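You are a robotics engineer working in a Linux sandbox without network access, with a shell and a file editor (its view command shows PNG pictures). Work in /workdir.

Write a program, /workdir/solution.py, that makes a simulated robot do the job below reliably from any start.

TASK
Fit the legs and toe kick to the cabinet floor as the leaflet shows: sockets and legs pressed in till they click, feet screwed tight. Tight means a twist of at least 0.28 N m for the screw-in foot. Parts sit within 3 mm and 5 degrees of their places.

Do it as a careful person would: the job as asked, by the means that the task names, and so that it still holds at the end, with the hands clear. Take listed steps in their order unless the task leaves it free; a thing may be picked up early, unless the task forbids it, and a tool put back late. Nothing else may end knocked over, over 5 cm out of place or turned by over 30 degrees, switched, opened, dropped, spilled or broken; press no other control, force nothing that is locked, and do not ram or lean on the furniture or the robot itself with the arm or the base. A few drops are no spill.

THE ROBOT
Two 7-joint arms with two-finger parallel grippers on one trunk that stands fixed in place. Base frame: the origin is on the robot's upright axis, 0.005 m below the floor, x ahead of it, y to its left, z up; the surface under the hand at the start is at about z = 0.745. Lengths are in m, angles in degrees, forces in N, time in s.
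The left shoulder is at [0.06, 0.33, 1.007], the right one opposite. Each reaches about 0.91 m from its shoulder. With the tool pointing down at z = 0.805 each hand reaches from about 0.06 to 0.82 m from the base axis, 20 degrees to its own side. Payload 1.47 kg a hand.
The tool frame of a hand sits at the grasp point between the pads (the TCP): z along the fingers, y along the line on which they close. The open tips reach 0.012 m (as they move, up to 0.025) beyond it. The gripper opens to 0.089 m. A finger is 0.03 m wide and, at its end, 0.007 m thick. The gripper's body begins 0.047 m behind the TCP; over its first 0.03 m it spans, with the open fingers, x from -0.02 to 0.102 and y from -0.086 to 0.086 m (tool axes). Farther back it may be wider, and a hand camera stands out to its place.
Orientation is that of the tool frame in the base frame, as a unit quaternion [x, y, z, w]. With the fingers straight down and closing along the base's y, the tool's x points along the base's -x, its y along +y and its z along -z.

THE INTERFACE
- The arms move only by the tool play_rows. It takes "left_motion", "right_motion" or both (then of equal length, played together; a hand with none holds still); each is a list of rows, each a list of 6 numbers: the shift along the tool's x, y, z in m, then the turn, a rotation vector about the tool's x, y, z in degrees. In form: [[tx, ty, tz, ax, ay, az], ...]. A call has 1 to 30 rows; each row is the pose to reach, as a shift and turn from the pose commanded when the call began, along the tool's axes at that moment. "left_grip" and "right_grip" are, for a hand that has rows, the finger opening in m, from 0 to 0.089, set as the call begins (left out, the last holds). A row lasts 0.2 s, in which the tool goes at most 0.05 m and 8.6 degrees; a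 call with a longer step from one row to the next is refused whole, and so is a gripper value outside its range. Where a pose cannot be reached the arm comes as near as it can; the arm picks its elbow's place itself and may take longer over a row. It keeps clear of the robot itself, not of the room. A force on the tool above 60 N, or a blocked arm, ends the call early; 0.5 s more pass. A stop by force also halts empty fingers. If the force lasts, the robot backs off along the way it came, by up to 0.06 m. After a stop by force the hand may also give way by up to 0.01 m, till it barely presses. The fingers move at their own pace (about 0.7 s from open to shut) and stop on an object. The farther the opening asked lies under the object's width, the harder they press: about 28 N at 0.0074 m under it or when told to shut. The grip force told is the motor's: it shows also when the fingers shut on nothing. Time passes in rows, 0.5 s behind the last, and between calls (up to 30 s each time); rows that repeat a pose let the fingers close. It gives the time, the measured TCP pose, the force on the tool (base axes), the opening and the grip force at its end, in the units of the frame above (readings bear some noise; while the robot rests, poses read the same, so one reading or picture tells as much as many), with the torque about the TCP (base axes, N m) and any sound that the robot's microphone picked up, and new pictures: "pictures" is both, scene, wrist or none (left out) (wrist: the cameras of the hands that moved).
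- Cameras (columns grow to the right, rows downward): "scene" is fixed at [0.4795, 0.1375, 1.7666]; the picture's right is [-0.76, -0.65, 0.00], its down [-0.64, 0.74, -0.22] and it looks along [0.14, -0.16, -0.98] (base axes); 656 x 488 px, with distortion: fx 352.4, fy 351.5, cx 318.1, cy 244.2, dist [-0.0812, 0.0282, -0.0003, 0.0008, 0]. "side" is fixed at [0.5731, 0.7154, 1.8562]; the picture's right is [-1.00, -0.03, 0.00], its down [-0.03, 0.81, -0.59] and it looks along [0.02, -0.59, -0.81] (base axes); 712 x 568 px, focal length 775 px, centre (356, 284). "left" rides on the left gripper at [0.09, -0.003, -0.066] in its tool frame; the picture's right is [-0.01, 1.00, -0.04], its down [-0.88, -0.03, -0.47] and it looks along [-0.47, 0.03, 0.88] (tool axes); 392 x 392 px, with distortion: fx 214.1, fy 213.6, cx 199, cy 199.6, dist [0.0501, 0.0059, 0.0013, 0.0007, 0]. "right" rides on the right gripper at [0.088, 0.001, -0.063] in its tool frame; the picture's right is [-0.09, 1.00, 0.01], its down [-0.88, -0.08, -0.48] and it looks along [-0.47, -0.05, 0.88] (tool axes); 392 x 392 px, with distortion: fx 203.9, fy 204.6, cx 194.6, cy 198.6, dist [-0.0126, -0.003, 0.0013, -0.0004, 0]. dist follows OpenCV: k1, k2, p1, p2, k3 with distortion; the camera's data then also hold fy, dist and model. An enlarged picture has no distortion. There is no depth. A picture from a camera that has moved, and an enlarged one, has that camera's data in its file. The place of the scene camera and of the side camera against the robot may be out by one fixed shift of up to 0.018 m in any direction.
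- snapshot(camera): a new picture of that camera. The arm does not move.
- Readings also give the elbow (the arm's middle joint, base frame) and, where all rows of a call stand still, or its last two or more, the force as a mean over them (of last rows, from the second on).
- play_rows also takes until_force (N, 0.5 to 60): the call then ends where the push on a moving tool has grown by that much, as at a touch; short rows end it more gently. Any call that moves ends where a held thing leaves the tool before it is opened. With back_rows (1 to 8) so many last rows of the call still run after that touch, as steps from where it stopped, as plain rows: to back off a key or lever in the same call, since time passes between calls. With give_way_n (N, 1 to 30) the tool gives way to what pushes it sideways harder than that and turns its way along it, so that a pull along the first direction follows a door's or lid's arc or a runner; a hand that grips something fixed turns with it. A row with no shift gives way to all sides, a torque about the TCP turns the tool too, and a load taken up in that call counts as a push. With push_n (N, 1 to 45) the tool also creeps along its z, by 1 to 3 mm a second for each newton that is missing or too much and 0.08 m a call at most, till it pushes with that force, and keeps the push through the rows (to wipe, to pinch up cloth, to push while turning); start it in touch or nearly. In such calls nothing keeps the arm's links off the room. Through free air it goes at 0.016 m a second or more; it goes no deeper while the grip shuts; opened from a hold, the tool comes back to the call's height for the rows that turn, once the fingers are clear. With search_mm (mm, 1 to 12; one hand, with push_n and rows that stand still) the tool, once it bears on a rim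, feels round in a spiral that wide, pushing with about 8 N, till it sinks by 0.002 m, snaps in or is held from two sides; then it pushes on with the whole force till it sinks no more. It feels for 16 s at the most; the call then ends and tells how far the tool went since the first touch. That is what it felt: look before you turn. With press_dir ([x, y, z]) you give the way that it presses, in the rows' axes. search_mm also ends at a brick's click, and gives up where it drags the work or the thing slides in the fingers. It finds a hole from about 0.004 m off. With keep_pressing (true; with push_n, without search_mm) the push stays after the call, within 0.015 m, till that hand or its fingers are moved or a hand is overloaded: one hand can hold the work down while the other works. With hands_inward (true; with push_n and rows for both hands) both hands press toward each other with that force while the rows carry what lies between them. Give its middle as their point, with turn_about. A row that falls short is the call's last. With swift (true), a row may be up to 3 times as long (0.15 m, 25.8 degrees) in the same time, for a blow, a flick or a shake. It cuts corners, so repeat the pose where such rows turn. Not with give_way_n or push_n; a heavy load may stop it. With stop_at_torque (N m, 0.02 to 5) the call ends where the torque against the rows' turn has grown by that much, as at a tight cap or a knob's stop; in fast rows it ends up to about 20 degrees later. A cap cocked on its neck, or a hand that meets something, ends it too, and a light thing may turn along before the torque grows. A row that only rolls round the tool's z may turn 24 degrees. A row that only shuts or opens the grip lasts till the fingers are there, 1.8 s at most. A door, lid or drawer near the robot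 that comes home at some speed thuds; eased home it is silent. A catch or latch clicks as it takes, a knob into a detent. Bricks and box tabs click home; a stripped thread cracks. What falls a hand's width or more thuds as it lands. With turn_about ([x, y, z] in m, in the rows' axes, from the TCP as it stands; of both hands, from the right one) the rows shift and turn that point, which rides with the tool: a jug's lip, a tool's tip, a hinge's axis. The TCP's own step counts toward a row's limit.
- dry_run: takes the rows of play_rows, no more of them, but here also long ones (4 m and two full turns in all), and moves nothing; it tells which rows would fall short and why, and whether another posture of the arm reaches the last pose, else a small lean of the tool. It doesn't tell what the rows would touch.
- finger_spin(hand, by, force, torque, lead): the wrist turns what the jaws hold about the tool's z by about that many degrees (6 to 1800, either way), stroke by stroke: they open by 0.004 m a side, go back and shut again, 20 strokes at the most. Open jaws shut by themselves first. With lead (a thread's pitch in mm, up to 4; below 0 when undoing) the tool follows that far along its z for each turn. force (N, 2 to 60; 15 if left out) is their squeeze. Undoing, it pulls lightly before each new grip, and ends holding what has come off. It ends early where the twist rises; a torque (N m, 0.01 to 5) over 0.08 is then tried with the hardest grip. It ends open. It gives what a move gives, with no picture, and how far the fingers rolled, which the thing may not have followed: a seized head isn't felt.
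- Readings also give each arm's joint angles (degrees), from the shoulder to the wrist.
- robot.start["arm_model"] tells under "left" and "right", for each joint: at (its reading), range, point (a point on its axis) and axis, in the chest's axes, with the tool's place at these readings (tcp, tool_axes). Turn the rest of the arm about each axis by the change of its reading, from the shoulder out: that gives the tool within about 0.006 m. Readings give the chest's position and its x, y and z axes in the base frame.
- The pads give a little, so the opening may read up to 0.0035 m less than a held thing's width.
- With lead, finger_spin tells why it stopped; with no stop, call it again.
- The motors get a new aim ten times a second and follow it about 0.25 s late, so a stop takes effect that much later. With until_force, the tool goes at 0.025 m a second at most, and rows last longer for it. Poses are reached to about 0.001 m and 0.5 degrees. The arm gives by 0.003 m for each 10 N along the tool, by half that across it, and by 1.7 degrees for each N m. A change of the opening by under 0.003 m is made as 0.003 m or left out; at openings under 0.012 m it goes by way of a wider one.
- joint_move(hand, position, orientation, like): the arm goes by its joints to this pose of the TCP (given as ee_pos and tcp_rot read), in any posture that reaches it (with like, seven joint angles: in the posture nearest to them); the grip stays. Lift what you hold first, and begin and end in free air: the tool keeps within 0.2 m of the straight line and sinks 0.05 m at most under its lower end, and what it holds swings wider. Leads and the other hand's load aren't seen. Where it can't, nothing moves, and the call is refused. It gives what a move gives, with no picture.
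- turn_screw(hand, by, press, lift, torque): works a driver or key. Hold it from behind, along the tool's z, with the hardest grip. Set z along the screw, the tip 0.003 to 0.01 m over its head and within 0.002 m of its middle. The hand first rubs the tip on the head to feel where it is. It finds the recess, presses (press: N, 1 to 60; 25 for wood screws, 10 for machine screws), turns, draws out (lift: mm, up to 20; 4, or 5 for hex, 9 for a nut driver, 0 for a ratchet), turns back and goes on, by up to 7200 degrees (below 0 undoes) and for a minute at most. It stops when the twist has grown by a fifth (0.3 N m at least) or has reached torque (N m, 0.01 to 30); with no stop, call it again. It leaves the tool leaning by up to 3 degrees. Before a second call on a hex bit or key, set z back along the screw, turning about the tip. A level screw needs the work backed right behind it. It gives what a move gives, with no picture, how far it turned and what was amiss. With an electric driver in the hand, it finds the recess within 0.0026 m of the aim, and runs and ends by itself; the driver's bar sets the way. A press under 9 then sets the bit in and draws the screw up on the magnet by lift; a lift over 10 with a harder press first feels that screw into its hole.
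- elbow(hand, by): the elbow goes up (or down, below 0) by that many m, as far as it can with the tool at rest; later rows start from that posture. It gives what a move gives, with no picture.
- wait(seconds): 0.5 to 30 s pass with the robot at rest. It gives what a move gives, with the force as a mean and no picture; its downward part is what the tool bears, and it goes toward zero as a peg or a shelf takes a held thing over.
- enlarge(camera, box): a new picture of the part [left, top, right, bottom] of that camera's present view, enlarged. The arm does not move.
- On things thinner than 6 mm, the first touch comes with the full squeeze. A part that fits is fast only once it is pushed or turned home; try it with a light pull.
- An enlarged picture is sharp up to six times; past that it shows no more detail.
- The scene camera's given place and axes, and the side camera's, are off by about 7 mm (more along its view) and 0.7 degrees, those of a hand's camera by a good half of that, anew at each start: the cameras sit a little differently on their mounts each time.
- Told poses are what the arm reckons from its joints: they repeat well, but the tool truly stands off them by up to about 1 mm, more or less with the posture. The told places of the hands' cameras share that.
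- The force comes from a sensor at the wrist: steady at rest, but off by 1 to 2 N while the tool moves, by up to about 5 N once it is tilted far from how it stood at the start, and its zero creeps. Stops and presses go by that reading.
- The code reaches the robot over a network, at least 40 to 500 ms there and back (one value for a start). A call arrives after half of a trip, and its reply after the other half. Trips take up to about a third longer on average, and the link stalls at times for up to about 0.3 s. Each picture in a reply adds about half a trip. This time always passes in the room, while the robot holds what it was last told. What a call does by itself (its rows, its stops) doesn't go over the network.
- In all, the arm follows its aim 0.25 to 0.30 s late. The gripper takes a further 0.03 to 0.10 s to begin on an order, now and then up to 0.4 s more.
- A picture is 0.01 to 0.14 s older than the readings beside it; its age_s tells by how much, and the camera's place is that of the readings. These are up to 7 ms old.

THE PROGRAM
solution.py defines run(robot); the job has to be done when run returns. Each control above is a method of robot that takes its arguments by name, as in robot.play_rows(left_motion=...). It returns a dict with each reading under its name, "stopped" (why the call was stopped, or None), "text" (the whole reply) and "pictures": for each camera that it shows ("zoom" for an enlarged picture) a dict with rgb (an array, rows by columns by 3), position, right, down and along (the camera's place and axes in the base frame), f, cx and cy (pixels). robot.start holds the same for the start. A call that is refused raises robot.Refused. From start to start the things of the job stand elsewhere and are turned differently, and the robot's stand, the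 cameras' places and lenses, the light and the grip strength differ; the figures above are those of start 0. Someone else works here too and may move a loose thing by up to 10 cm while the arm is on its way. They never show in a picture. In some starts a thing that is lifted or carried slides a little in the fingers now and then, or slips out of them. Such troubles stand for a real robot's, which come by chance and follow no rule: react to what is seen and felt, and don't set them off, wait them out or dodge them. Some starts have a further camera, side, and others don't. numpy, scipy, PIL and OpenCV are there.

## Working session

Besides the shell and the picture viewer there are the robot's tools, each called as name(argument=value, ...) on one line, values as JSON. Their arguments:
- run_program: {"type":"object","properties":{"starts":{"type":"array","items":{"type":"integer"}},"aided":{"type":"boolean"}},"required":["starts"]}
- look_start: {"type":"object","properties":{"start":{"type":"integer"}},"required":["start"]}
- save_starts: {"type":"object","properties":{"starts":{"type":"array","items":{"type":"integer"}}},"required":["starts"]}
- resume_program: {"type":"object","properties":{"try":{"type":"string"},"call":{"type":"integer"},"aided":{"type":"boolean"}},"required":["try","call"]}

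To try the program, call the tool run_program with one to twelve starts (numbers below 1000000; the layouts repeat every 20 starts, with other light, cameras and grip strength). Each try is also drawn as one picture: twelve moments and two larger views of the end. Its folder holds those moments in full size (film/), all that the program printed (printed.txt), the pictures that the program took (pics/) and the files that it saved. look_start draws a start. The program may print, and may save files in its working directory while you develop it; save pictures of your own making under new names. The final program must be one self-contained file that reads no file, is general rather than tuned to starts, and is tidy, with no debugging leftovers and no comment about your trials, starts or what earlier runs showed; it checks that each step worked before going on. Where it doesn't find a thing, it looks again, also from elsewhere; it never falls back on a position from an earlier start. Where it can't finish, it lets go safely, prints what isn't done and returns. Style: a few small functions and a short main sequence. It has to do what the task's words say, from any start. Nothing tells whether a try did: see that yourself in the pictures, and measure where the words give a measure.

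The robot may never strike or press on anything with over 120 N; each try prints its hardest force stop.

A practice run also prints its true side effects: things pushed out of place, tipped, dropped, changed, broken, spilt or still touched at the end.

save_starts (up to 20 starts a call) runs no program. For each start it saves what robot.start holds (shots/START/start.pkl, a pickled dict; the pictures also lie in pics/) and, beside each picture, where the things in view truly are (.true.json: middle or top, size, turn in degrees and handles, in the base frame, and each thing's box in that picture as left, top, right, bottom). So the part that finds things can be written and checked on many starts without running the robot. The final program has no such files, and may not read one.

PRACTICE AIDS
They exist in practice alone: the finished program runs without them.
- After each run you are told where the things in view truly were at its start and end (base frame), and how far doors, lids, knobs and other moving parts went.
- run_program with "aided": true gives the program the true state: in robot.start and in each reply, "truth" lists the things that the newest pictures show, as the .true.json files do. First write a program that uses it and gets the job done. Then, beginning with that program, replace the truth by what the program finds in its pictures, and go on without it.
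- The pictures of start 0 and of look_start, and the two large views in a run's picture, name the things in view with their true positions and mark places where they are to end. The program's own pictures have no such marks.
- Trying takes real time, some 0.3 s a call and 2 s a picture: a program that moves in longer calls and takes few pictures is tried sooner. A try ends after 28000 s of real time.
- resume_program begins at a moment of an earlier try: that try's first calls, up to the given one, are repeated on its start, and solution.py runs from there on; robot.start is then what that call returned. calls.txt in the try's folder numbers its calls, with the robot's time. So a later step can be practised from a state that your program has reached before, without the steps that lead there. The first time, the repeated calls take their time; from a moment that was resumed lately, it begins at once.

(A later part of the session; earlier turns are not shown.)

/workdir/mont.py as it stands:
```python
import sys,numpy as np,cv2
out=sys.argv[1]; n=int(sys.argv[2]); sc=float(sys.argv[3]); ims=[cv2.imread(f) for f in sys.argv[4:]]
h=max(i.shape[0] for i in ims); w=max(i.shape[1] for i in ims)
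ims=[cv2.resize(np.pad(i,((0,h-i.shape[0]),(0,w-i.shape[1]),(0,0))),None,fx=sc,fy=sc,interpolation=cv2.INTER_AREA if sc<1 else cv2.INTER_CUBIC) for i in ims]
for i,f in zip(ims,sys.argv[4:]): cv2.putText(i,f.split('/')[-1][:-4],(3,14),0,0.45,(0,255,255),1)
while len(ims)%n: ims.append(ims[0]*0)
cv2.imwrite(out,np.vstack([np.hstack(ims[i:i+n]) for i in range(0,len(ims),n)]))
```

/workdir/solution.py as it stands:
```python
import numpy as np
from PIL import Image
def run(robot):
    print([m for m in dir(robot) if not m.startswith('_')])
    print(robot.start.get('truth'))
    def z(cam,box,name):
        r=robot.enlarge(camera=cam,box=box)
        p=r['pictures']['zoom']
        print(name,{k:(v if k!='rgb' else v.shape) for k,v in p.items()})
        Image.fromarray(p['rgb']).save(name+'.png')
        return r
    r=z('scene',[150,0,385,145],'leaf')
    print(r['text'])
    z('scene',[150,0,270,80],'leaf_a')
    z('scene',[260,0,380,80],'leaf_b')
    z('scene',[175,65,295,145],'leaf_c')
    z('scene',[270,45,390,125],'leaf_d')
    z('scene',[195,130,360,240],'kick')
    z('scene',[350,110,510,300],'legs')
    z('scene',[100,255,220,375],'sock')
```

```bash
cd /workdir; mkdir -p dev; cat > dev/base.py <<'E'
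import numpy as np, cv2, pickle
from scipy.spatial.transform import Rotation as Rot
np.set_printoptions(precision=4,suppress=True,linewidth=160)
def pose(p,R):
    T=np.eye(4);T[:3,:3]=R;T[:3,3]=p;return T
def down(p,yaw=0,pitch=0,roll=0):
    return pose(p,(Rot.from_euler('z',yaw,degrees=True)*Rot.from_quat([0,1,0,0])*Rot.from_euler('YX',[pitch,roll],degrees=True)).as_matrix())
class B:
    def __init__(s,robot): s.r=robot; s.last=robot.start; s.truth=robot.start.get('truth'); s.n=0
    def call(s,name,show=False,**k):
        r=getattr(s.r,name)(**k)
        if 'left_ee_pos' in r or 'right_ee_pos' in r: s.last={**s.last,**r}
        if r.get('truth'): s.truth=r['truth']
        if show:
            print('>>',name,{a:b for a,b in k.items() if 'motion' not in a}); 
            h=k.get('hand') or ('left' if 'left_motion' in k else 'right'); o='right' if h=='left' else 'left'
            print('   '+' | '.join(l for l in r['text'].split('\n') if not l.startswith((o+'_','chest',h+'_elbow',h+'_tcp'))))
        elif r.get('stopped'): print('STOPPED',r['stopped'])
        return r
    def T(s,h): return pose(s.last[h+'_ee_pos'],Rot.from_quat(s.last[h+'_tcp_rot']).as_matrix())
    def rows(s,h,rows,grip=None,**k):
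        k[h+'_motion']=[list(map(float,r)) for r in rows]
        if grip is not None: k[h+'_grip']=float(grip)
        return s.call('play_rows',**k)
    def move(s,h,T,step=0.04,hold=0,**k):
        D=np.linalg.inv(s.T(h))@T; v=np.r_[D[:3,3],Rot.from_matrix(D[:3,:3]).as_rotvec(degrees=True)]
        n=int(min(30,max(1,np.ceil(np.linalg.norm(v[:3])/step),np.ceil(np.linalg.norm(v[3:])/8))))
        r=s.rows(h,[v*(i+1)/n for i in range(n)]+[v]*hold,**k)
        E=s.T(h); print('move',h,T[:3,3],'err mm',((E[:3,3]-T[:3,3])*1e3).round(1),'deg',Rot.from_matrix(E[:3,:3]@T[:3,:3].T).as_rotvec(degrees=True).round(2),s.last[h+'_joint angles'])
        return r
    def grip(s,h,w,**k): return s.rows(h,[[0]*6],grip=w,**k)
    def shot(s,cam,name,box=None):
        r=s.call('enlarge',camera=cam,box=box) if box else s.call('snapshot',camera=cam)
        p=r['pictures']['zoom' if box else cam]
        pickle.dump(dict(pic=p,cam=cam,left=s.T('left'),right=s.T('right'),truth=r.get('truth'),last={k:v for k,v in s.last.items() if k.startswith(('left','right'))}),open(name+'.pkl','wb'))
        cv2.imwrite(name+'.png',p['rgb'][:,:,::-1]); return r
    def things(s,n): return [t for t in s.truth if t['name']==n]
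E
cat > dev/e1.py <<'E'
def run(robot):
    b=B(robot)
    socks=b.things('leg socket')
    b.move('right',down([0.4,-0.45,1.0]))
    i=0
    for p,yaw,pitch in [([0.5,0,0.98],0,20),([0.5,0.02,0.93],60,15),([0.5,0,0.93],120,20),([0.48,0.0,0.95],180,25),([0.48,0.05,0.9],90,0),([0.45,0,0.9],0,0)]:
        r=b.call('dry_run',show=i<2,left_motion=[[0,0,0,0,0,-200 if i else 200]])
        b.move('left',down(p,yaw,pitch)); r=b.shot('left',f'calL{i}'); 
        if i==0: print(r.keys(),r['text'])
        b.shot('left',f'calLz{i}',[0,0,392,392]); i+=1
    s=min(socks,key=lambda t:t['centre'][0]+t['centre'][1]); x,y,_=s['centre']; top=s['foot_top_z'][1]; yaw=s['yaw']-90
    b.move('left',down([x,y,top+0.07],yaw),grip=0.07); b.shot('left','s_hover'); b.shot('left','s_hoverz',[100,130,300,330])
    b.move('left',down([x,y,top+0.009],yaw),step=0.02)
    b.move('left',down([x,y,top+0.009],yaw),step=0.02)
    b.shot('left','s_at')
    b.grip('left',0,show=True); b.shot('left','s_grip')
    b.move('left',down([x,y,top+0.07],yaw),step=0.02,show=True)
    b.move('left',down([0.431,0.085,top+0.05],0)); b.shot('left','s_over');b.shot('left','s_overz',[80,150,320,390])
    b.shot('side','side',[380,250,560,400])
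E
cat dev/base.py dev/e1.py > solution.py
```

```text
(no output)
```

run_program(starts=[0], aided=true)

```text
start 0: the program ran to its end; ended at 38 s after 38 calls; force stops 0; side effects: legs socket4 is still touched; picture: runs/005_start0/film.png
truly, at the start (base frame, m): cabinet floor panel middle [0.521, -0.009, 0.754], turned 180.0 degrees; toe kick middle [0.723, -0.021, 0.81], turned -98.0 degrees; leg socket middle [0.565, 0.294, 0.775], turned 86.0 degrees; leg socket middle [0.557, 0.187, 0.775], turned 86.0 degrees; leg socket middle [0.473, 0.3, 0.775], turned 86.0 degrees; leg socket middle [0.465, 0.194, 0.775], turned 86.0 degrees; cabinet leg middle [0.581, -0.273, 0.789], turned -148.0 degrees; cabinet leg middle [0.572, -0.364, 0.789], turned 157.0 degrees; cabinet leg middle [0.7, -0.273, 0.785], turned -85.0 degrees; cabinet leg middle [0.787, -0.348, 0.762], turned -152.0 degrees; screw-in foot middle [0.421, -0.256, 0.77], turned -57.0 degrees; screw-in foot middle [0.411, -0.347, 0.77], turned 114.0 degrees; screw-in foot middle [0.51, -0.265, 0.77], turned 157.0 degrees; screw-in foot middle [0.509, -0.443, 0.764], turned 48.0 degrees; leg parts board middle [0.515, -0.312, 0.756], turned -96.0 degrees; leg socket parts board middle [0.515, 0.244, 0.756], turned -94.0 degrees
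truly, at the end (base frame, m): cabinet floor panel middle [0.521, -0.009, 0.754], turned 180.0 degrees; toe kick middle [0.723, -0.021, 0.81], turned -98.0 degrees; leg socket middle [0.565, 0.294, 0.775], turned 86.0 degrees; leg socket middle [0.557, 0.187, 0.775], turned 86.0 degrees; leg socket middle [0.473, 0.3, 0.775], turned 86.0 degrees; leg socket middle [0.431, 0.084, 0.815], turned 90.0 degrees; cabinet leg middle [0.581, -0.273, 0.789], turned -148.0 degrees; cabinet leg middle [0.572, -0.364, 0.789], turned 157.0 degrees; cabinet leg middle [0.7, -0.273, 0.785], turned -85.0 degrees; cabinet leg middle [0.787, -0.348, 0.762], turned -152.0 degrees; screw-in foot middle [0.421, -0.256, 0.77], turned -57.0 degrees; screw-in foot middle [0.411, -0.347, 0.77], turned 114.0 degrees; screw-in foot middle [0.51, -0.265, 0.77], turned 157.0 degrees; screw-in foot middle [0.509, -0.443, 0.764], turned 48.0 degrees; leg socket parts board middle [0.515, 0.244, 0.756], turned -94.0 degrees; leg parts board middle [0.515, -0.312, 0.756], turned -96.0 degrees
move right [ 0.4  -0.45  1.  ] err mm [ 0.5  0.1 -0.2] deg [-0.11 -0.11  0.23] [62.7, -57.6, -57.2, 129.5, -45.4, 90.6, -157.9]
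>> dry_run {}
   left hand would fall short: row 1 (row 1: joint 1, 7 at its end (1 is at the shoulder); short by 0.001 m and 104.0 degrees; another posture of the arm reaches the last pose)
move left [0.5  0.   0.98] err mm [0.1 0.5 0.8] deg [ 0.09 -0.08 -0.13] [31.1, 30.9, 1.5, 71.3, 9.7, 94.8, -148.3]
dict_keys(['stopped', 'text', 'taken', 'truth', 'pictures']) taken
>> dry_run {}
   every row is in reach
move left [0.5  0.02 0.93] err mm [ 0.5 -0.6  1.2] deg [ 0.08 -0.08  0.07] [33.7, 15.0, -4.6, 105.0, 18.4, 61.5, -99.7]
move left [0.5  0.   0.93] err mm [-0.7  0.3 -0.7] deg [-0.29  0.2  -0.17] [41.2, 6.5, -6.6, 121.9, 16.8, 34.6, -37.8]
move left [0.48 0.   0.95] err mm [ 0.1 -0.7 -1.7] deg [ 0.22 -0.07  0.05] [50.5, 2.6, -7.6, 123.8, -27.5, 38.2, 62.5]
move left [0.48 0.05 0.9 ] err mm [-0.4  0.1 -0.8] deg [ 0.24 -0.08  0.16] [43.7, 10.9, -10.4, 115.4, 2.2, 54.0, -57.8]
move left [0.45 0.   0.9 ] err mm [ 0.2 -0.1  1.2] deg [-0.34  0.11 -0.34] [38.1, 11.7, 2.2, 113.8, -0.2, 54.5, -139.9]
move left [0.465 0.194 0.864] err mm [-1.5  0.8  0.2] deg [-0.12 -0.23  0.33] [24.6, 0.1, -6.1, 135.3, 0.0, 44.4, -165.2]
move left [0.465 0.194 0.803] err mm [-0.1 -0.1 -0.1] deg [ 0.24  0.34 -0.01] [24.1, 8.5, -5.4, 137.1, 1.3, 34.7, -166.3]
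move left [0.465 0.194 0.803] err mm [0.  0.  0.2] deg [-0.23 -0.11 -0.01] [24.0, 8.2, -5.4, 137.6, 1.7, 34.1, -166.7]
>> play_rows {'left_grip': 0.0}
   time_s: 33.5 | left_ee_pos: [0.465, 0.194, 0.8033] | left_ft_force: [-0.1, -0.2, 0.4] | left_mean force: [0.06, -0.09, 0.39] | left_moment: [0.04, -0.02, 0.01] | left_grip_width: 0.0461 | left_grip_force: 27.5 | left_joint angles: [24.0, 8.3, -5.4, 137.5, 1.6, 34.1, -166.7] | left joints allow a turn about the tool's z of: [10.0, -360.0]
>> play_rows {}
   time_s: 35.5 | left_ee_pos: [0.4652, 0.1942, 0.8639] | left_ft_force: [-0.1, -0.1, 0.1] | left_moment: [0.02, -0.01, 0.0] | left_grip_width: 0.0461 | left_grip_force: 28.0 | left_joint angles: [23.8, 0.6, -5.2, 134.7, -0.1, 44.8, -165.4] | left joints allow a turn about the tool's z of: [10.0, -340.0]
move left [0.465 0.194 0.864] err mm [ 0.2  0.2 -0.1] deg [ 0.11 -0.   -0.01] [23.8, 0.6, -5.2, 134.7, -0.1, 44.8, -165.4]
move left [0.431 0.085 0.844] err mm [ 0.5 -1.1 -0.6] deg [0.11 0.   0.23] [31.2, 6.1, 2.4, 131.9, -0.5, 42.1, -145.9]
```

```bash
cd /workdir; R=$(ls -d runs/* | tail -1); cat $R/printed.txt; cd $R; ls; python3 ../../mont.py ../../v/a.png 4 1 calL?.png calLz0.png s_*.png
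```

```text
move right [ 0.4  -0.45  1.  ] err mm [ 0.5  0.1 -0.2] deg [-0.11 -0.11  0.23] [62.7, -57.6, -57.2, 129.5, -45.4, 90.6, -157.9]
>> dry_run {}
   left hand would fall short: row 1 (row 1: joint 1, 7 at its end (1 is at the shoulder); short by 0.001 m and 104.0 degrees; another posture of the arm reaches the last pose)
move left [0.5  0.   0.98] err mm [0.1 0.5 0.8] deg [ 0.09 -0.08 -0.13] [31.1, 30.9, 1.5, 71.3, 9.7, 94.8, -148.3]
dict_keys(['stopped', 'text', 'taken', 'truth', 'pictures']) taken
>> dry_run {}
   every row is in reach
move left [0.5  0.02 0.93] err mm [ 0.5 -0.6  1.2] deg [ 0.08 -0.08  0.07] [33.7, 15.0, -4.6, 105.0, 18.4, 61.5, -99.7]
move left [0.5  0.   0.93] err mm [-0.7  0.3 -0.7] deg [-0.29  0.2  -0.17] [41.2, 6.5, -6.6, 121.9, 16.8, 34.6, -37.8]
move left [0.48 0.   0.95] err mm [ 0.1 -0.7 -1.7] deg [ 0.22 -0.07  0.05] [50.5, 2.6, -7.6, 123.8, -27.5, 38.2, 62.5]
move left [0.48 0.05 0.9 ] err mm [-0.4  0.1 -0.8] deg [ 0.24 -0.08  0.16] [43.7, 10.9, -10.4, 115.4, 2.2, 54.0, -57.8]
move left [0.45 0.   0.9 ] err mm [ 0.2 -0.1  1.2] deg [-0.34  0.11 -0.34] [38.1, 11.7, 2.2, 113.8, -0.2, 54.5, -139.9]
move left [0.465 0.194 0.864] err mm [-1.5  0.8  0.2] deg [-0.12 -0.23  0.33] [24.6, 0.1, -6.1, 135.3, 0.0, 44.4, -165.2]
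move left [0.465 0.194 0.803] err mm [-0.1 -0.1 -0.1] deg [ 0.24  0.34 -0.01] [24.1, 8.5, -5.4, 137.1, 1.3, 34.7, -166.3]
move left [0.465 0.194 0.803] err mm [0.  0.  0.2] deg [-0.23 -0.11 -0.01] [24.0, 8.2, -5.4, 137.6, 1.7, 34.1, -166.7]
>> play_rows {'left_grip': 0.0}
   time_s: 33.5 | left_ee_pos: [0.465, 0.194, 0.8033] | left_ft_force: [-0.1, -0.2, 0.4] | left_mean force: [0.06, -0.09, 0.39] | left_moment: [0.04, -0.02, 0.01] | left_grip_width: 0.0461 | left_grip_force: 27.5 | left_joint angles: [24.0, 8.3, -5.4, 137.5, 1.6, 34.1, -166.7] | left joints allow a turn about the tool's z of: [10.0, -360.0]
>> play_rows {}
   time_s: 35.5 | left_ee_pos: [0.4652, 0.1942, 0.8639] | left_ft_force: [-0.1, -0.1, 0.1] | left_moment: [0.02, -0.01, 0.0] | left_grip_width: 0.0461 | left_grip_force: 28.0 | left_joint angles: [23.8, 0.6, -5.2, 134.7, -0.1, 44.8, -165.4] | left joints allow a turn about the tool's z of: [10.0, -340.0]
move left [0.465 0.194 0.864] err mm [ 0.2  0.2 -0.1] deg [ 0.11 -0.   -0.01] [23.8, 0.6, -5.2, 134.7, -0.1, 44.8, -165.4]
move left [0.431 0.085 0.844] err mm [ 0.5 -1.1 -0.6] deg [0.11 0.   0.23] [31.2, 6.1, 2.4, 131.9, -0.5, 42.1, -145.9]
calL0.pkl
calL0.png
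calL1.pkl
calL1.png
calL2.pkl
calL2.png
calL3.pkl
calL3.png
calL4.pkl
calL4.png
calL5.pkl
calL5.png
calLz0.pkl
calLz0.png
calLz1.pkl
calLz1.png
calLz2.pkl
calLz2.png
calLz3.pkl
calLz3.png
calLz4.pkl
calLz4.png
calLz5.pkl
calLz5.png
calls.txt
film
film.png
pics
printed.txt
s_at.pkl
s_at.png
s_grip.pkl
s_grip.png
s_hover.pkl
s_hover.png
s_hoverz.pkl
s_hoverz.png
s_over.pkl
s_over.png
s_overz.pkl
s_overz.png
side.pkl
side.png
solution.py
```

View /workdir/v/a.png

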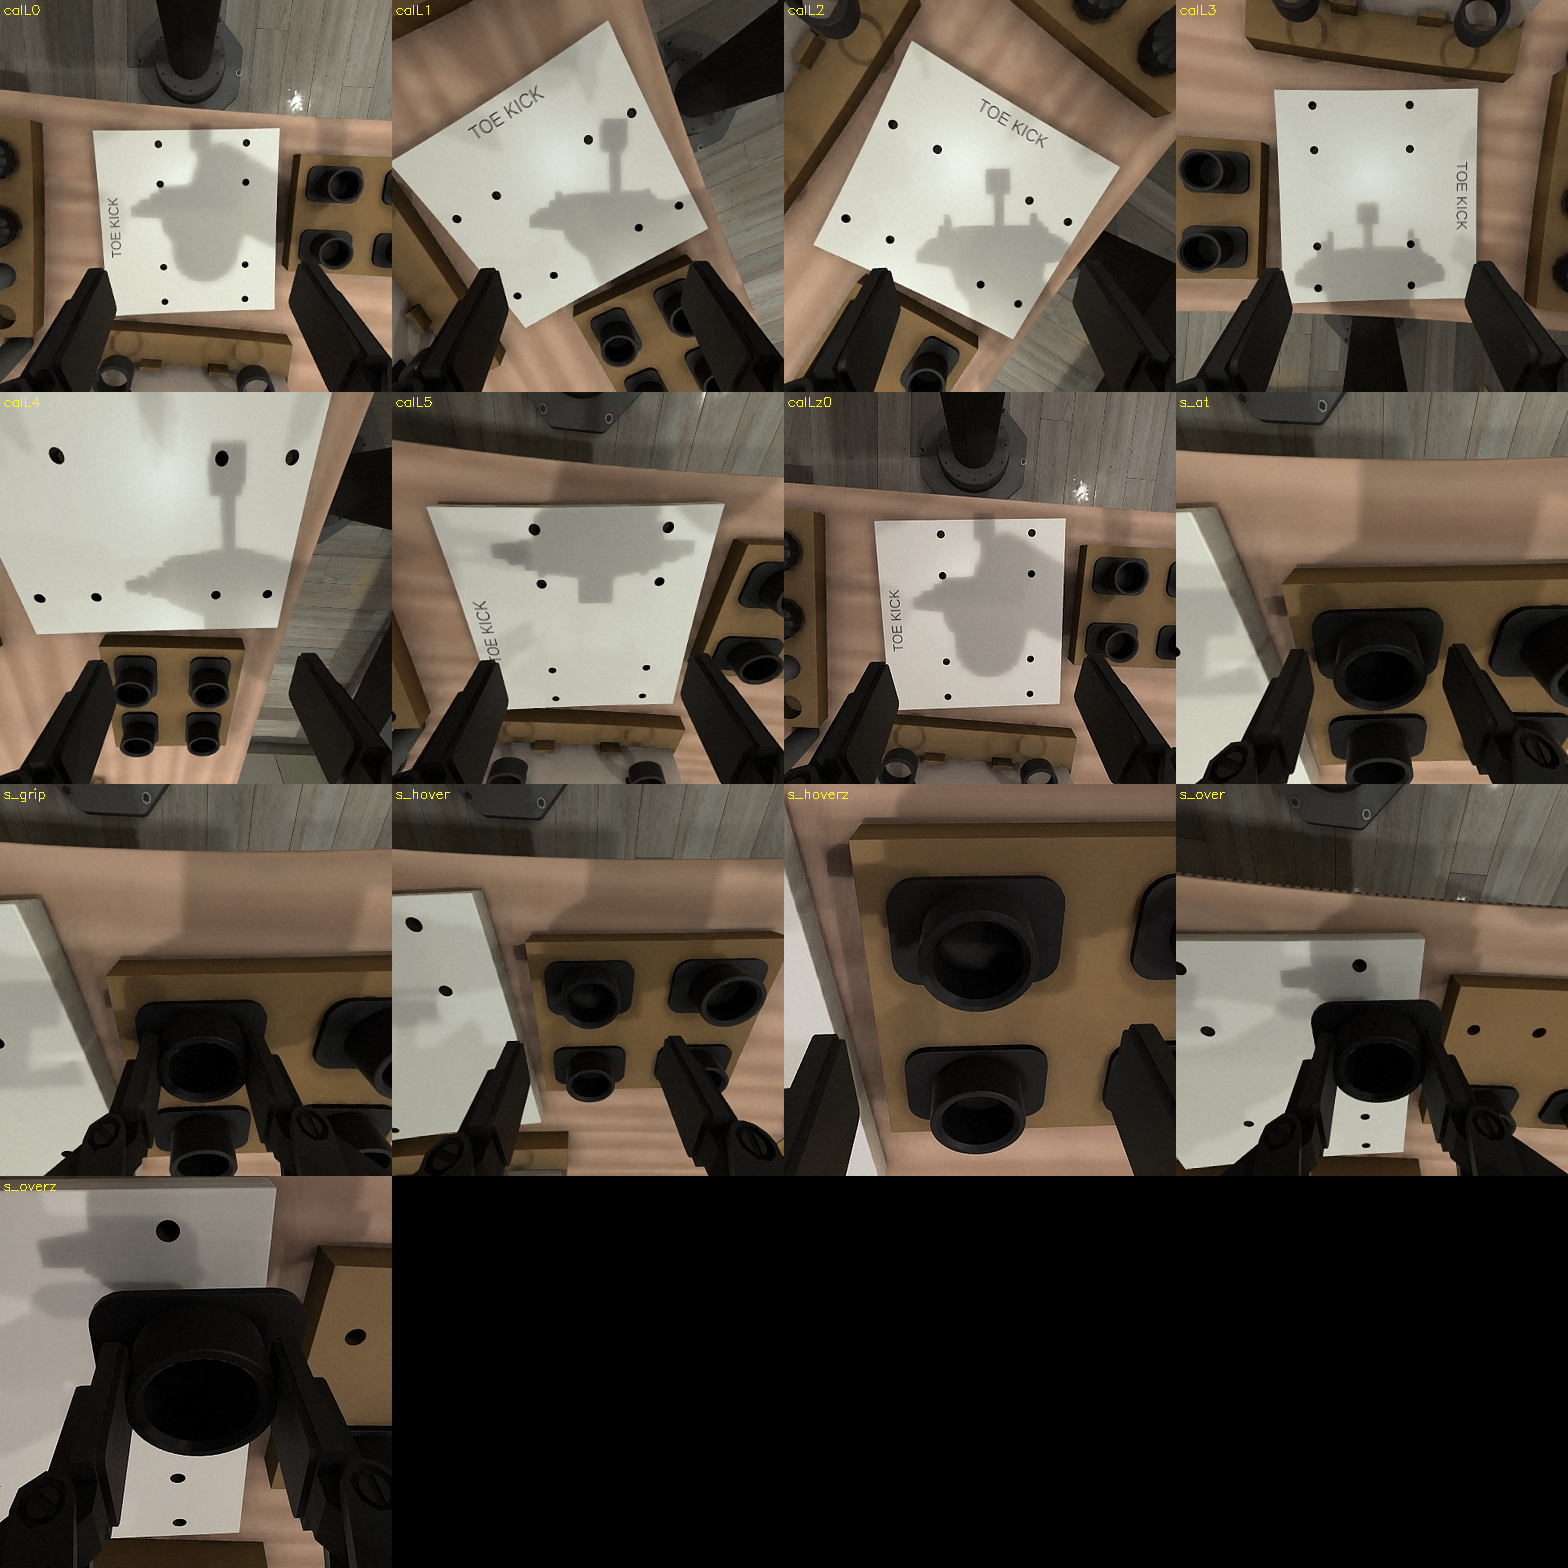

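```bash
cd /workdir; cat > dev/ba0.py <<'E'
import sys; sys.path.insert(0,'dev')
from base import *
from scipy.optimize import least_squares
from scipy import ndimage as ndi
def camT(p):
    R=np.c_[p['right'],p['down'],p['along']]; u,_,v=np.linalg.svd(R); return pose(p['position'],u@v)
def proj(p,T,X):
    q=(X-T[:3,3])@T[:3,:3]; x,y=q[:,0]/q[:,2],q[:,1]/q[:,2]; k1,k2,p1,p2,k3=p.get('dist',np.zeros(5)); r=x*x+y*y; g=1+k1*r+k2*r*r+k3*r**3
    return np.c_[(x*g+2*p1*x*y+p2*(r+2*x*x))*p['f']+p['cx'],(y*g+p1*(r+2*y*y)+2*p2*x*y)*p.get('fy',p['f'])+p['cy']]
def dots(p):
    g=p['rgb'].astype(np.float32).mean(2); bg=cv2.morphologyEx(g,cv2.MORPH_CLOSE,np.ones((31,31))); r=g/bg
    n,l,st,c=cv2.connectedComponentsWithStats((r<0.5).astype(np.uint8)); out=[]
    for i in range(1,n):
        m=l==i; ring=ndi.binary_dilation(m,iterations=4)&~ndi.binary_dilation(m,iterations=2)
        if st[i,4]<8 or st[i,4]<0.6*st[i,2]*st[i,3] or g[ring].min()<100: continue
        w=np.clip((0.85-g/np.median(g[ring]))/0.5,0,1)*ndi.binary_dilation(m,iterations=2); out.append(ndi.center_of_mass(w)[::-1])
    return np.array(out)
if __name__=='__main__':
  H0=np.array([[0.521+a,-0.009+b,0.763] for b in(-0.037,0.093) for a in(-0.115,-0.063,0.063,0.115)])
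  for tag in('calL','calLz'):
   for free in (0,1):
    obs=[]
    for i in range(6):
        d=pickle.load(open(f'runs/005_start0/{tag}{i}.pkl','rb')); p=d['pic']; T=camT(p); D=dots(p); U=proj(p,T,H0)
        dd=np.linalg.norm(U[:,None]-D[None],axis=2); k=dd.min(1)<15; obs.append((p,T,np.where(k)[0],D[dd.argmin(1)[k]]))
        if not free and i<2: print((np.linalg.inv(d['left'])@T)[:3].ravel(),p['f'],p['cx'],p['cy'])
    def res(x):
        C=pose(x[:3],Rot.from_rotvec(x[3:6]).as_matrix()); H=np.c_[x[7:23].reshape(8,2),np.full(8,x[6])]
        return np.concatenate([(proj({**p,'f':p['f']*(1+x[23]*free),'fy':p.get('fy',p['f'])*(1+x[23]*free),'cx':p['cx']+x[24]*free,'cy':p['cy']+x[25]*free},T@C,H[k])-D).ravel() for p,T,k,D in obs]+[x[23:]*1e-3])
    s=least_squares(res,np.r_[np.zeros(6),0.763,H0[:,:2].ravel(),0,0,0]); x=s.x
    print(tag,len(s.fun)//2,'rms',s.fun.std(),'cam',x[:3]*1e3,np.degrees(x[3:6]),'z',x[6],x[23:]); print(x[7:23].reshape(8,2).T)
E
python3 dev/ba0.py
```

```text
[-0.0099 -0.8821 -0.4709  0.09    0.9991 -0.0281  0.0315 -0.0022 -0.041  -0.4701  0.8816 -0.0681] 214.1 199.0 199.6
[-0.0074 -0.8835 -0.4684  0.09    0.9991 -0.0262  0.0336 -0.002  -0.0419 -0.4677  0.8829 -0.0667] 214.1 199.0 199.6
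calL 48 rms 0.07383270095487202 cam [-1.86   -0.357   4.6847] [-0.0155 -0.2002 -0.1954] z 0.7632699937049083 [0. 0. 0.]
[[ 0.4035  0.4588  0.5837  0.639   0.4041  0.4593  0.5842  0.6395]
 [-0.0496 -0.0498 -0.0504 -0.0507  0.0732  0.073   0.0725  0.0722]]
calL 48 rms 0.06839653071268274 cam [-1.9834 -0.8752  5.1184] [ 0.0149 -0.2497 -0.1856] z 0.7629479657456293 [ 0.0001 -0.28   -0.4992]
[[ 0.4035  0.4588  0.5837  0.639   0.4041  0.4593  0.5842  0.6395]
 [-0.0495 -0.0498 -0.0504 -0.0507  0.0732  0.073   0.0725  0.0722]]
[-0.01   -0.8822 -0.4708  0.09    0.9991 -0.0282  0.0316 -0.0022 -0.0411 -0.4701  0.8817 -0.0681] 222.6 199.0 199.8
[-0.0085 -0.8835 -0.4684  0.0902  0.9991 -0.0272  0.0331 -0.0019 -0.042  -0.4677  0.8829 -0.0669] 222.6 199.0 199.8
calLz 48 rms 0.06550737531224221 cam [-1.7527 -0.3963  4.6699] [-0.0148 -0.2063 -0.2478] z 0.7632096520093494 [0. 0. 0.]
[[ 0.4035  0.4588  0.5838  0.6391  0.404   0.4592  0.5842  0.6395]
 [-0.0497 -0.0499 -0.0503 -0.0506  0.0731  0.073   0.0726  0.0724]]
calLz 48 rms 0.05760327609934965 cam [-1.9303 -0.8969  5.025 ] [ 0.0176 -0.2853 -0.2232] z 0.7628913759633771 [ 0.0004 -0.4572 -0.508 ]
[[ 0.4035  0.4588  0.5838  0.6392  0.4041  0.4593  0.5842  0.6395]
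 [-0.0496 -0.0499 -0.0504 -0.0506  0.0731  0.073   0.0725  0.0723]]
```

```bash
cd /workdir; cat > /tmp/t.py <<'E'
import sys; sys.path.insert(0,'dev')
from ba0 import *
import glob
for f in sorted(glob.glob('runs/005_start0/*.pkl')):
    d=pickle.load(open(f,'rb'))
    if d['cam']!='left': continue
    C=np.linalg.inv(d['left'])@camT(d['pic']); print(f[16:],(C[:3,3]*1e3).round(1),Rot.from_matrix(C[:3,:3]).as_euler('ZXY',degrees=True).round(2))
for s in [0,20,40,1,21,2,3,4,5,6]:
    d=pickle.load(open(f'shots/{s}/start.pkl','rb')); o=''
    for h in('left','right'):
        p=d['pictures'][h];C=np.linalg.inv(pose(d[h+'_ee_pos'],Rot.from_quat(d[h+'_tcp_rot']).as_matrix()))@camT(p); o+=f"{(C[:3,3]*1e3).round(1)} {Rot.from_matrix(C[:3,:3]).as_euler('ZXY',degrees=True).round(1)} {p['f']} {p['rgb'].shape[:2]} {p['dist'][0]} "
    print(s,o)
E
python3 /tmp/t.py; sed 's/T=camT(p); D/T=d["left"]@np.linalg.inv(d0["left"])@camT(d0["pic"]); D/; s/^if __name__.*/d0=pickle.load(open("runs\/005_start0\/calL0.pkl","rb"))\nif 1:/' dev/ba0.py > /tmp/t2.py; python3 /tmp/t2.py | grep rms
```

```text
calL0.pkl [ 90.   -2.2 -68.1] [ 91.82 -28.04   2.66]
calL1.pkl [ 90.   -2.  -66.7] [ 91.7  -27.89   2.72]
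calL2.pkl [ 90.4  -2.6 -68.4] [ 91.71 -28.     2.7 ]
calL3.pkl [ 89.8  -2.6 -68.1] [ 91.79 -27.95   2.83]
calL4.pkl [ 89.8  -2.1 -68.6] [ 91.82 -27.88   2.74]
calL5.pkl [ 89.8  -2.5 -68. ] [ 91.69 -28.04   2.74]
calLz0.pkl [ 90.   -2.2 -68.1] [ 91.83 -28.04   2.67]
calLz1.pkl [ 90.2  -1.9 -66.9] [ 91.76 -27.89   2.72]
calLz2.pkl [ 90.4  -2.7 -68.3] [ 91.75 -28.01   2.72]
calLz3.pkl [ 89.9  -2.6 -68.3] [ 91.79 -27.94   2.84]
calLz4.pkl [ 89.8  -2.1 -68.7] [ 91.76 -27.86   2.72]
calLz5.pkl [ 89.8  -2.5 -67.8] [ 91.64 -28.01   2.75]
s_at.pkl [ 90.   -2.2 -68.4] [ 91.8 -28.    2.7]
s_grip.pkl [ 90.   -2.3 -68.3] [ 91.81 -27.99   2.73]
s_hover.pkl [ 89.7  -2.7 -68.2] [ 91.88 -27.97   2.8 ]
s_hoverz.pkl [ 89.6  -3.1 -68.2] [ 91.92 -27.95   2.85]
s_over.pkl [ 90.2  -2.  -68. ] [ 91.88 -27.95   2.64]
s_overz.pkl [ 90.1  -1.7 -68.1] [ 91.86 -27.94   2.65]
0 [ 89.8  -2.3 -67.8] [ 91.8 -28.    2.7] 214.1 (392, 392) 0.0501 [ 88.2   2.  -62.8] [ 95.1 -28.5  -0.5] 203.9 (392, 392) -0.0126 
20 [ 86.9  -3.9 -67.3] [ 91.6 -31.4   3.5] 234.1 (392, 392) 0.0015 [ 94.   -2.4 -63.7] [ 90.5 -29.3  -0.1] 208.1 (392, 392) 0.0077 
40 [ 90.4   0.8 -65.4] [ 96.9 -34.1   2.4] 182.3 (392, 392) -0.0065 [ 94.3  -4.9 -66.5] [ 90.6 -26.9  -0.4] 190.5 (392, 392) 0.0488 
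1 [ 95.4   6.  -68.9] [ 94.4 -26.1   3.5] 208.2 (392, 392) 0.0286 [ 95.2   0.3 -67.2] [ 88.6 -29.9  -1. ] 194.8 (392, 392) 0.0481 
21 [ 95.4  -2.8 -69.5] [ 95.  -28.4   0.2] 218.2 (392, 392) -0.0052 [ 94.9  -2.7 -65.8] [ 87.5 -30.5  -5. ] 189.8 (392, 392) -0.0008 
2 [ 89.3  -2.  -67. ] [ 90.8 -33.9   0.3] 212.6 (392, 392) 0.0652 [ 90.7  -3.3 -65.3] [ 96.6 -36.1   0.2] 176.1 (392, 392) 0.0604 
3 [ 88.7   0.4 -69.2] [ 86.6 -28.6  -1.4] 186.7 (392, 392) 0.0217 [ 92.8   2.1 -62.1] [ 96.3 -34.4   2.4] 224.4 (392, 392) 0.0136 
4 [ 89.   -1.7 -67.2] [ 93.1 -30.6  -0.3] 203.2 (392, 392) 0.0333 [ 84.8   5.1 -62.1] [ 92.5 -34.8   3.7] 203.4 (392, 392) -0.0075 
5 [ 86.7  -0.3 -68.3] [ 89.  -27.9  -0.8] 220.0 (392, 392) 0.0013 [ 87.6  -1.5 -65.6] [ 86.  -30.8  -5.4] 206.2 (392, 392) 0.0203 
6 [ 86.6   3.8 -68.9] [ 84.8 -31.8  -6. ] 196.0 (392, 392) 0.0112 [ 86.2   6.5 -62.3] [ 93.9 -28.6   0.3] 194.7 (392, 392) 0.0189 
calL 48 rms 0.36147223098719566 cam [-2.0036 -0.8822  4.7198] [ 0.019  -0.1054 -0.0326] z 0.7618730745918029 [0. 0. 0.]
calL 48 rms 0.3554297899503043 cam [-2.2117 -2.1766  6.1213] [ 0.1437 -0.2073 -0.0359] z 0.7610939863913124 [-0.0017 -0.5278 -1.4328]
calLz 48 rms 0.38886852530814703 cam [-1.8769 -0.6042  4.4082] [ 0.0707 -0.1068 -0.0922] z 0.7624871530036238 [0. 0. 0.]
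calLz 48 rms 0.38451037078797784 cam [-2.08   -1.7234  5.6664] [ 0.2248 -0.2189 -0.0887] z 0.7618246601224822 [-0.0017 -0.5857 -1.4631]
```

```bash
cd /workdir; sed -i "s/if not l.startswith((o+'_','chest',h+'_elbow',h+'_tcp'))/if not l.startswith((o+'_',o+' ','chest',h+'_elbow',h+'_tcp',h+'_joint',h+' joints'))/" dev/base.py; cat > dev/e2.py <<'E'
def run(robot):
    b=B(robot)
    print(robot.start.keys())
    b.call('wait',seconds=0.5)
    x,y=0.4317,0.0730
    b.move('left',down([x,y,0.83],89.75))
    for i in range(3): b.call('wait',seconds=0.5); print(b.last['left_ee_pos'],b.last['left_tcp_rot'])
    b.move('left',down([x,y,0.8125],89.75),step=0.01)
    for i in range(2): b.call('wait',seconds=0.5); print(b.last['left_ee_pos'],b.last['left_tcp_rot'])
    b.shot('left','over',[60,130,330,390])
    for i in range(16):
        r=b.rows('left',[[0,0,0.002,0,0,0]]*3); print(r['left_ee_pos'],r['left_mean force'],r['left_moment'],r['left_grip_width'],[l for l in r['text'].split('\n') if not l.startswith(('left','right','chest','time'))],[k for k in r if not k.startswith(('left','right','chest','time'))])
        if r['left_mean force'][2]>45: break
    b.shot('left','pressed',[60,130,330,390])
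    print(b.things('leg socket'))
E
cat dev/base.py dev/e2.py > solution.py; cat runs/005_start0/calls.txt | tail -5
```

```text
34 35.5 s play_rows
35 37.0 s play_rows
36 37.2 s snapshot
37 37.6 s enlarge
38 38.1 s enlarge
```

resume_program(try="005_start0", call=35, aided=true)

```text
start 0: the program ran to its end; ended at 72 s after 26 calls; force stops 0; side effects: legs socket4 is still touched; picture: runs/006_start0/film.png
truly, at the start (base frame, m): cabinet floor panel middle [0.521, -0.009, 0.754], turned 180.0 degrees; toe kick middle [0.723, -0.021, 0.81], turned -98.0 degrees; leg socket middle [0.565, 0.294, 0.775], turned 86.0 degrees; leg socket middle [0.557, 0.187, 0.775], turned 86.0 degrees; leg socket middle [0.473, 0.3, 0.775], turned 86.0 degrees; leg socket middle [0.465, 0.194, 0.775], turned 86.0 degrees; cabinet leg middle [0.581, -0.273, 0.789], turned -148.0 degrees; cabinet leg middle [0.572, -0.364, 0.789], turned 157.0 degrees; cabinet leg middle [0.7, -0.273, 0.785], turned -85.0 degrees; cabinet leg middle [0.787, -0.348, 0.762], turned -152.0 degrees; screw-in foot middle [0.421, -0.256, 0.77], turned -57.0 degrees; screw-in foot middle [0.411, -0.347, 0.77], turned 114.0 degrees; screw-in foot middle [0.51, -0.265, 0.77], turned 157.0 degrees; screw-in foot middle [0.509, -0.443, 0.764], turned 48.0 degrees; leg parts board middle [0.515, -0.312, 0.756], turned -96.0 degrees; leg socket parts board middle [0.515, 0.244, 0.756], turned -94.0 degrees
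truly, at the end (base frame, m): cabinet floor panel middle [0.522, -0.009, 0.754], turned 180.0 degrees; toe kick middle [0.723, -0.021, 0.81], turned -98.0 degrees; leg socket middle [0.565, 0.294, 0.775], turned 86.0 degrees; leg socket middle [0.557, 0.187, 0.775], turned 86.0 degrees; leg socket middle [0.473, 0.3, 0.775], turned 86.0 degrees; leg socket middle [0.432, 0.073, 0.771], turned 180.0 degrees; cabinet leg middle [0.581, -0.273, 0.789], turned -148.0 degrees; cabinet leg middle [0.572, -0.364, 0.789], turned 157.0 degrees; cabinet leg middle [0.7, -0.273, 0.785], turned -85.0 degrees; cabinet leg middle [0.787, -0.348, 0.762], turned -152.0 degrees; screw-in foot middle [0.421, -0.256, 0.77], turned -57.0 degrees; screw-in foot middle [0.411, -0.347, 0.77], turned 114.0 degrees; screw-in foot middle [0.51, -0.265, 0.77], turned 157.0 degrees; screw-in foot middle [0.509, -0.443, 0.764], turned 48.0 degrees; leg socket parts board middle [0.515, 0.244, 0.756], turned -94.0 degrees; leg parts board middle [0.515, -0.312, 0.756], turned -96.0 degrees
.002]
[0.4317, 0.0727, 0.813] [-0.706, 0.708, 0.001, 0.002]
[0.4315, 0.0728, 0.8107] [0.06, -0.13, -0.08] [0.03, -0.03, 0.02] 0.0461 [] ['stopped', 'text', 'truth', 'pictures']
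[0.4317, 0.0728, 0.8086] [-0.06, -0.05, 0.05] [0.03, 0.0, 0.01] 0.0461 [] ['stopped', 'text', 'truth', 'pictures']
[0.4316, 0.0728, 0.8066] [-0.07, -0.08, 0.06] [0.01, -0.01, 0.01] 0.0461 [] ['stopped', 'text', 'truth', 'pictures']
[0.4318, 0.0729, 0.8045] [0.01, -0.27, 0.02] [0.04, 0.0, 0.01] 0.0461 [] ['stopped', 'text', 'truth', 'pictures']
[0.4316, 0.0728, 0.8026] [-0.01, -0.33, -0.08] [0.06, -0.02, 0.01] 0.0461 [] ['stopped', 'text', 'truth', 'pictures']
[0.4318, 0.0727, 0.8008] [0.07, -0.26, 0.26] [0.03, -0.01, 0.01] 0.0461 [] ['stopped', 'text', 'truth', 'pictures']
[0.432, 0.0724, 0.8007] [-1.23, 0.57, 4.02] [0.02, 0.04, 0.01] 0.0461 [] ['stopped', 'text', 'truth', 'pictures']
[0.432, 0.0724, 0.8007] [-1.84, 0.74, 7.74] [0.06, 0.07, 0.01] 0.0461 [] ['stopped', 'text', 'truth', 'pictures']
[0.432, 0.0723, 0.8007] [-3.44, 1.93, 11.88] [0.1, 0.08, 0.01] 0.0461 [] ['stopped', 'text', 'truth', 'pictures']
[0.4321, 0.0722, 0.8006] [-5.2, 3.26, 16.31] [0.13, 0.15, 0.01] 0.0461 [] ['stopped', 'text', 'truth', 'pictures']
[0.4322, 0.0723, 0.8005] [-7.09, 4.6, 20.73] [0.18, 0.2, 0.02] 0.0461 [] ['stopped', 'text', 'truth', 'pictures']
[0.4323, 0.0723, 0.8004] [-8.86, 5.89, 25.05] [0.2, 0.24, 0.03] 0.0461 [] ['stopped', 'text', 'truth', 'pictures']
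[0.4323, 0.0722, 0.8004] [-10.51, 7.12, 29.27] [0.26, 0.28, 0.03] 0.0461 [] ['stopped', 'text', 'truth', 'pictures']
[0.4323, 0.0722, 0.8004] [-11.52, 7.82, 31.86] [0.29, 0.32, 0.06] 0.0461 [] ['stopped', 'text', 'truth', 'pictures']
[0.4324, 0.0721, 0.8002] [-12.86, 8.96, 35.85] [0.32, 0.43, 0.01] 0.0461 [] ['stopped', 'text', 'truth', 'pictures']
[0.4318, 0.0721, 0.7982] [-13.52, 9.48, 36.3] [0.25, 0.42, -0.03] 0.0461 ['heard: snap'] ['stopped', 'text', 'heard', 'truth', 'pictures']
[{'name': 'leg socket', 'centre': [0.565, 0.294, 0.775], 'size': [0.074, 0.051, 0.037], 'yaw': 86.0, 'tilt': 0, 'foot_top_z': [0.757, 0.794]}, {'name': 'leg socket', 'centre': [0.557, 0.187, 0.775], 'size': [0.074, 0.051, 0.037], 'yaw': 86.0, 'tilt': 0, 'foot_top_z': [0.757, 0.794]}, {'name': 'leg socket', 'centre': [0.473, 0.3, 0.775], 'size': [0.074, 0.051, 0.037], 'yaw': 86.0, 'tilt': 0, 'foot_top_z': [0.757, 0.794]}, {'name': 'leg socket', 'centre': [0.432, 0.073, 0.771], 'size': [0.074, 0.051, 0.037], 'yaw': 180.0, 'tilt': 0, 'foot_top_z': [0.753, 0.79]}]
```

```bash
cd /workdir; head -12 runs/006_start0/printed.txt | cut -c1-200; cat >> dev/base.py <<'E'
Z=[0]*6
SEATS0=[(0.4317,0.0730),(0.6119,0.0724),(0.6114,-0.0505),(0.4312,-0.0497)]
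E
sed -i "s/E=s.T(h); print('move'/E=s.T(h)\n        if k.get('show') or np.linalg.norm(E[:3,3]-T[:3,3])>0.002: print('move'/" dev/base.py
cat > dev/e3.py <<'E'
def run(robot):
    b=B(robot)
    b.rows('left',[[0,0,-0.008,0,0,0],[0,0,-0.016,0,0,0]]); b.grip('left',0.06); b.rows('left',[[0,0,-0.04,0,0,0],[0,0,-0.08,0,0,0]])
    for (x,y),(sx,sy),(dx,dy,da),mode in zip([(0.557,0.187),(0.565,0.294),(0.473,0.300)],SEATS0[1:],[(0,0,0),(0.0015,0,0),(0,0.001,2)],[dict(push_n=45,give_way_n=3),dict(push_n=45,search_mm=4),dict(push_n=45,search_mm=4)]):
        b.move('left',down([x,y,0.87],-4),grip=0.07); b.move('left',down([x,y,0.803],-4),step=0.02,hold=1); b.grip('left',0)
        b.move('left',down([x,y,0.86],-4)); b.move('left',down([sx+dx,sy+dy,0.86],89.75+da)); b.move('left',down([sx+dx,sy+dy,0.812],89.75+da),step=0.02,hold=1); b.move('left',down([sx+dx,sy+dy,0.810],89.75+da),hold=1)
        b.move('left',down([sx+dx,sy+dy,0.795],89.75+da),step=0.003,until_force=6,show=True)
        b.rows('left',[Z]*15,show=True,**mode)
        b.call('wait',seconds=0.5); print(b.last['left_ee_pos'],b.last['left_ft_force'])
        b.grip('left',0.06); b.rows('left',[[0,0,-0.04,0,0,0],[0,0,-0.08,0,0,0]])
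    b.move('left',down([0.4,0.35,0.98],30)); b.shot('scene','s'); print([(t['centre'],t['yaw'],t['tilt']) for t in b.things('leg socket')+b.things('cabinet floor panel')])
    # lying leg from both ends
    for i,(p,yaw,pitch) in enumerate([([0.68,-0.40,0.87],28,-10),([0.76,-0.36,0.87],208,10)]):
        b.move('right',down(p,yaw,pitch)); b.shot('right',f'lying{i}'); b.shot('right',f'lyingz{i}',[100,100,300,300])
    b.shot('side','lyings',[230,130,330,210])
    b.move('right',down([0.6,-0.3,0.95],90))
    for i,((x,y,top),(sx,sy),(dx,dy),mode) in enumerate(zip([(0.581,-0.273,0.829),(0.572,-0.364,0.829),(0.7,-0.273,0.8245)],SEATS0[:3],[(0,0),(0.0015,0),(0,0.003)],[dict(push_n=45,give_way_n=3),dict(push_n=45,search_mm=4),dict(push_n=45,search_mm=4)])):
        b.move('right',down([x,y,top+0.06],90),grip=0.06); b.shot('right',f'lhov{i}');b.move('right',down([x,y,top-0.012],90),step=0.02,hold=1); b.grip('right',0,show=True)
        b.move('right',down([x,y,0.94],90)); b.move('right',down([sx+dx,sy+dy,0.94],90)); b.move('right',down([sx+dx,sy+dy,0.875],90),step=0.02,hold=1); b.shot('right',f'lover{i}'); b.move('right',down([sx+dx,sy+dy,0.862],90),hold=1)
        b.move('right',down([sx+dx,sy+dy,0.83],90),step=0.003,until_force=6,show=True)
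        b.rows('right',[Z]*15,show=True,**mode)
        b.grip('right',0.05); b.move('right',down([sx,sy,0.94],90))
    b.shot('side','s',[300,220,520,400]); print([(t['centre'],t['yaw'],t['tilt']) for t in b.things('cabinet leg')+b.things('cabinet floor panel')])
E
cat dev/base.py dev/e3.py > solution.py; tail -2 runs/006_start0/calls.txt
```

```text
dict_keys(['stopped', 'text', 'time_s', 'left_ee_pos', 'left_tcp_rot', 'left_ft_force', 'left_moment', 'left_grip_width', 'left_grip_force', 'left_joint angles', 'left_elbow', 'right_ee_pos', 'right_t
move left [0.4317 0.073  0.83  ] err mm [-0.1  0.2  0.2] deg [-0.16  0.32 -0.4 ] [42.6, 8.8, -8.1, 131.1, 2.2, 40.4, -57.6]
[0.4316, 0.073, 0.8301] [-0.703, 0.711, 0.0, -0.002]
[0.4316, 0.073, 0.8302] [-0.703, 0.711, 0.0, -0.002]
[0.4316, 0.073, 0.8301] [-0.703, 0.711, 0.0, -0.002]
move left [0.4317 0.073  0.8125] err mm [ 0.1 -0.5  0.6] deg [ 0.16 -0.16  0.09] [42.6, 11.0, -7.8, 131.7, 2.0, 37.4, -56.8]
[0.4317, 0.0727, 0.813] [-0.706, 0.708, 0.001, 0.002]
[0.4317, 0.0727, 0.813] [-0.706, 0.708, 0.001, 0.002]
[0.4315, 0.0728, 0.8107] [0.06, -0.13, -0.08] [0.03, -0.03, 0.02] 0.0461 [] ['stopped', 'text', 'truth', 'pictures']
[0.4317, 0.0728, 0.8086] [-0.06, -0.05, 0.05] [0.03, 0.0, 0.01] 0.0461 [] ['stopped', 'text', 'truth', 'pictures']
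[0.4316, 0.0728, 0.8066] [-0.07, -0.08, 0.06] [0.01, -0.01, 0.01] 0.0461 [] ['stopped', 'text', 'truth', 'pictures']
[0.4318, 0.0729, 0.8045] [0.01, -0.27, 0.02] [0.04, 0.0, 0.01] 0.0461 [] ['stopped', 'text', 'truth', 'pictures']
60 71.9 s play_rows
61 72.2 s enlarge
```

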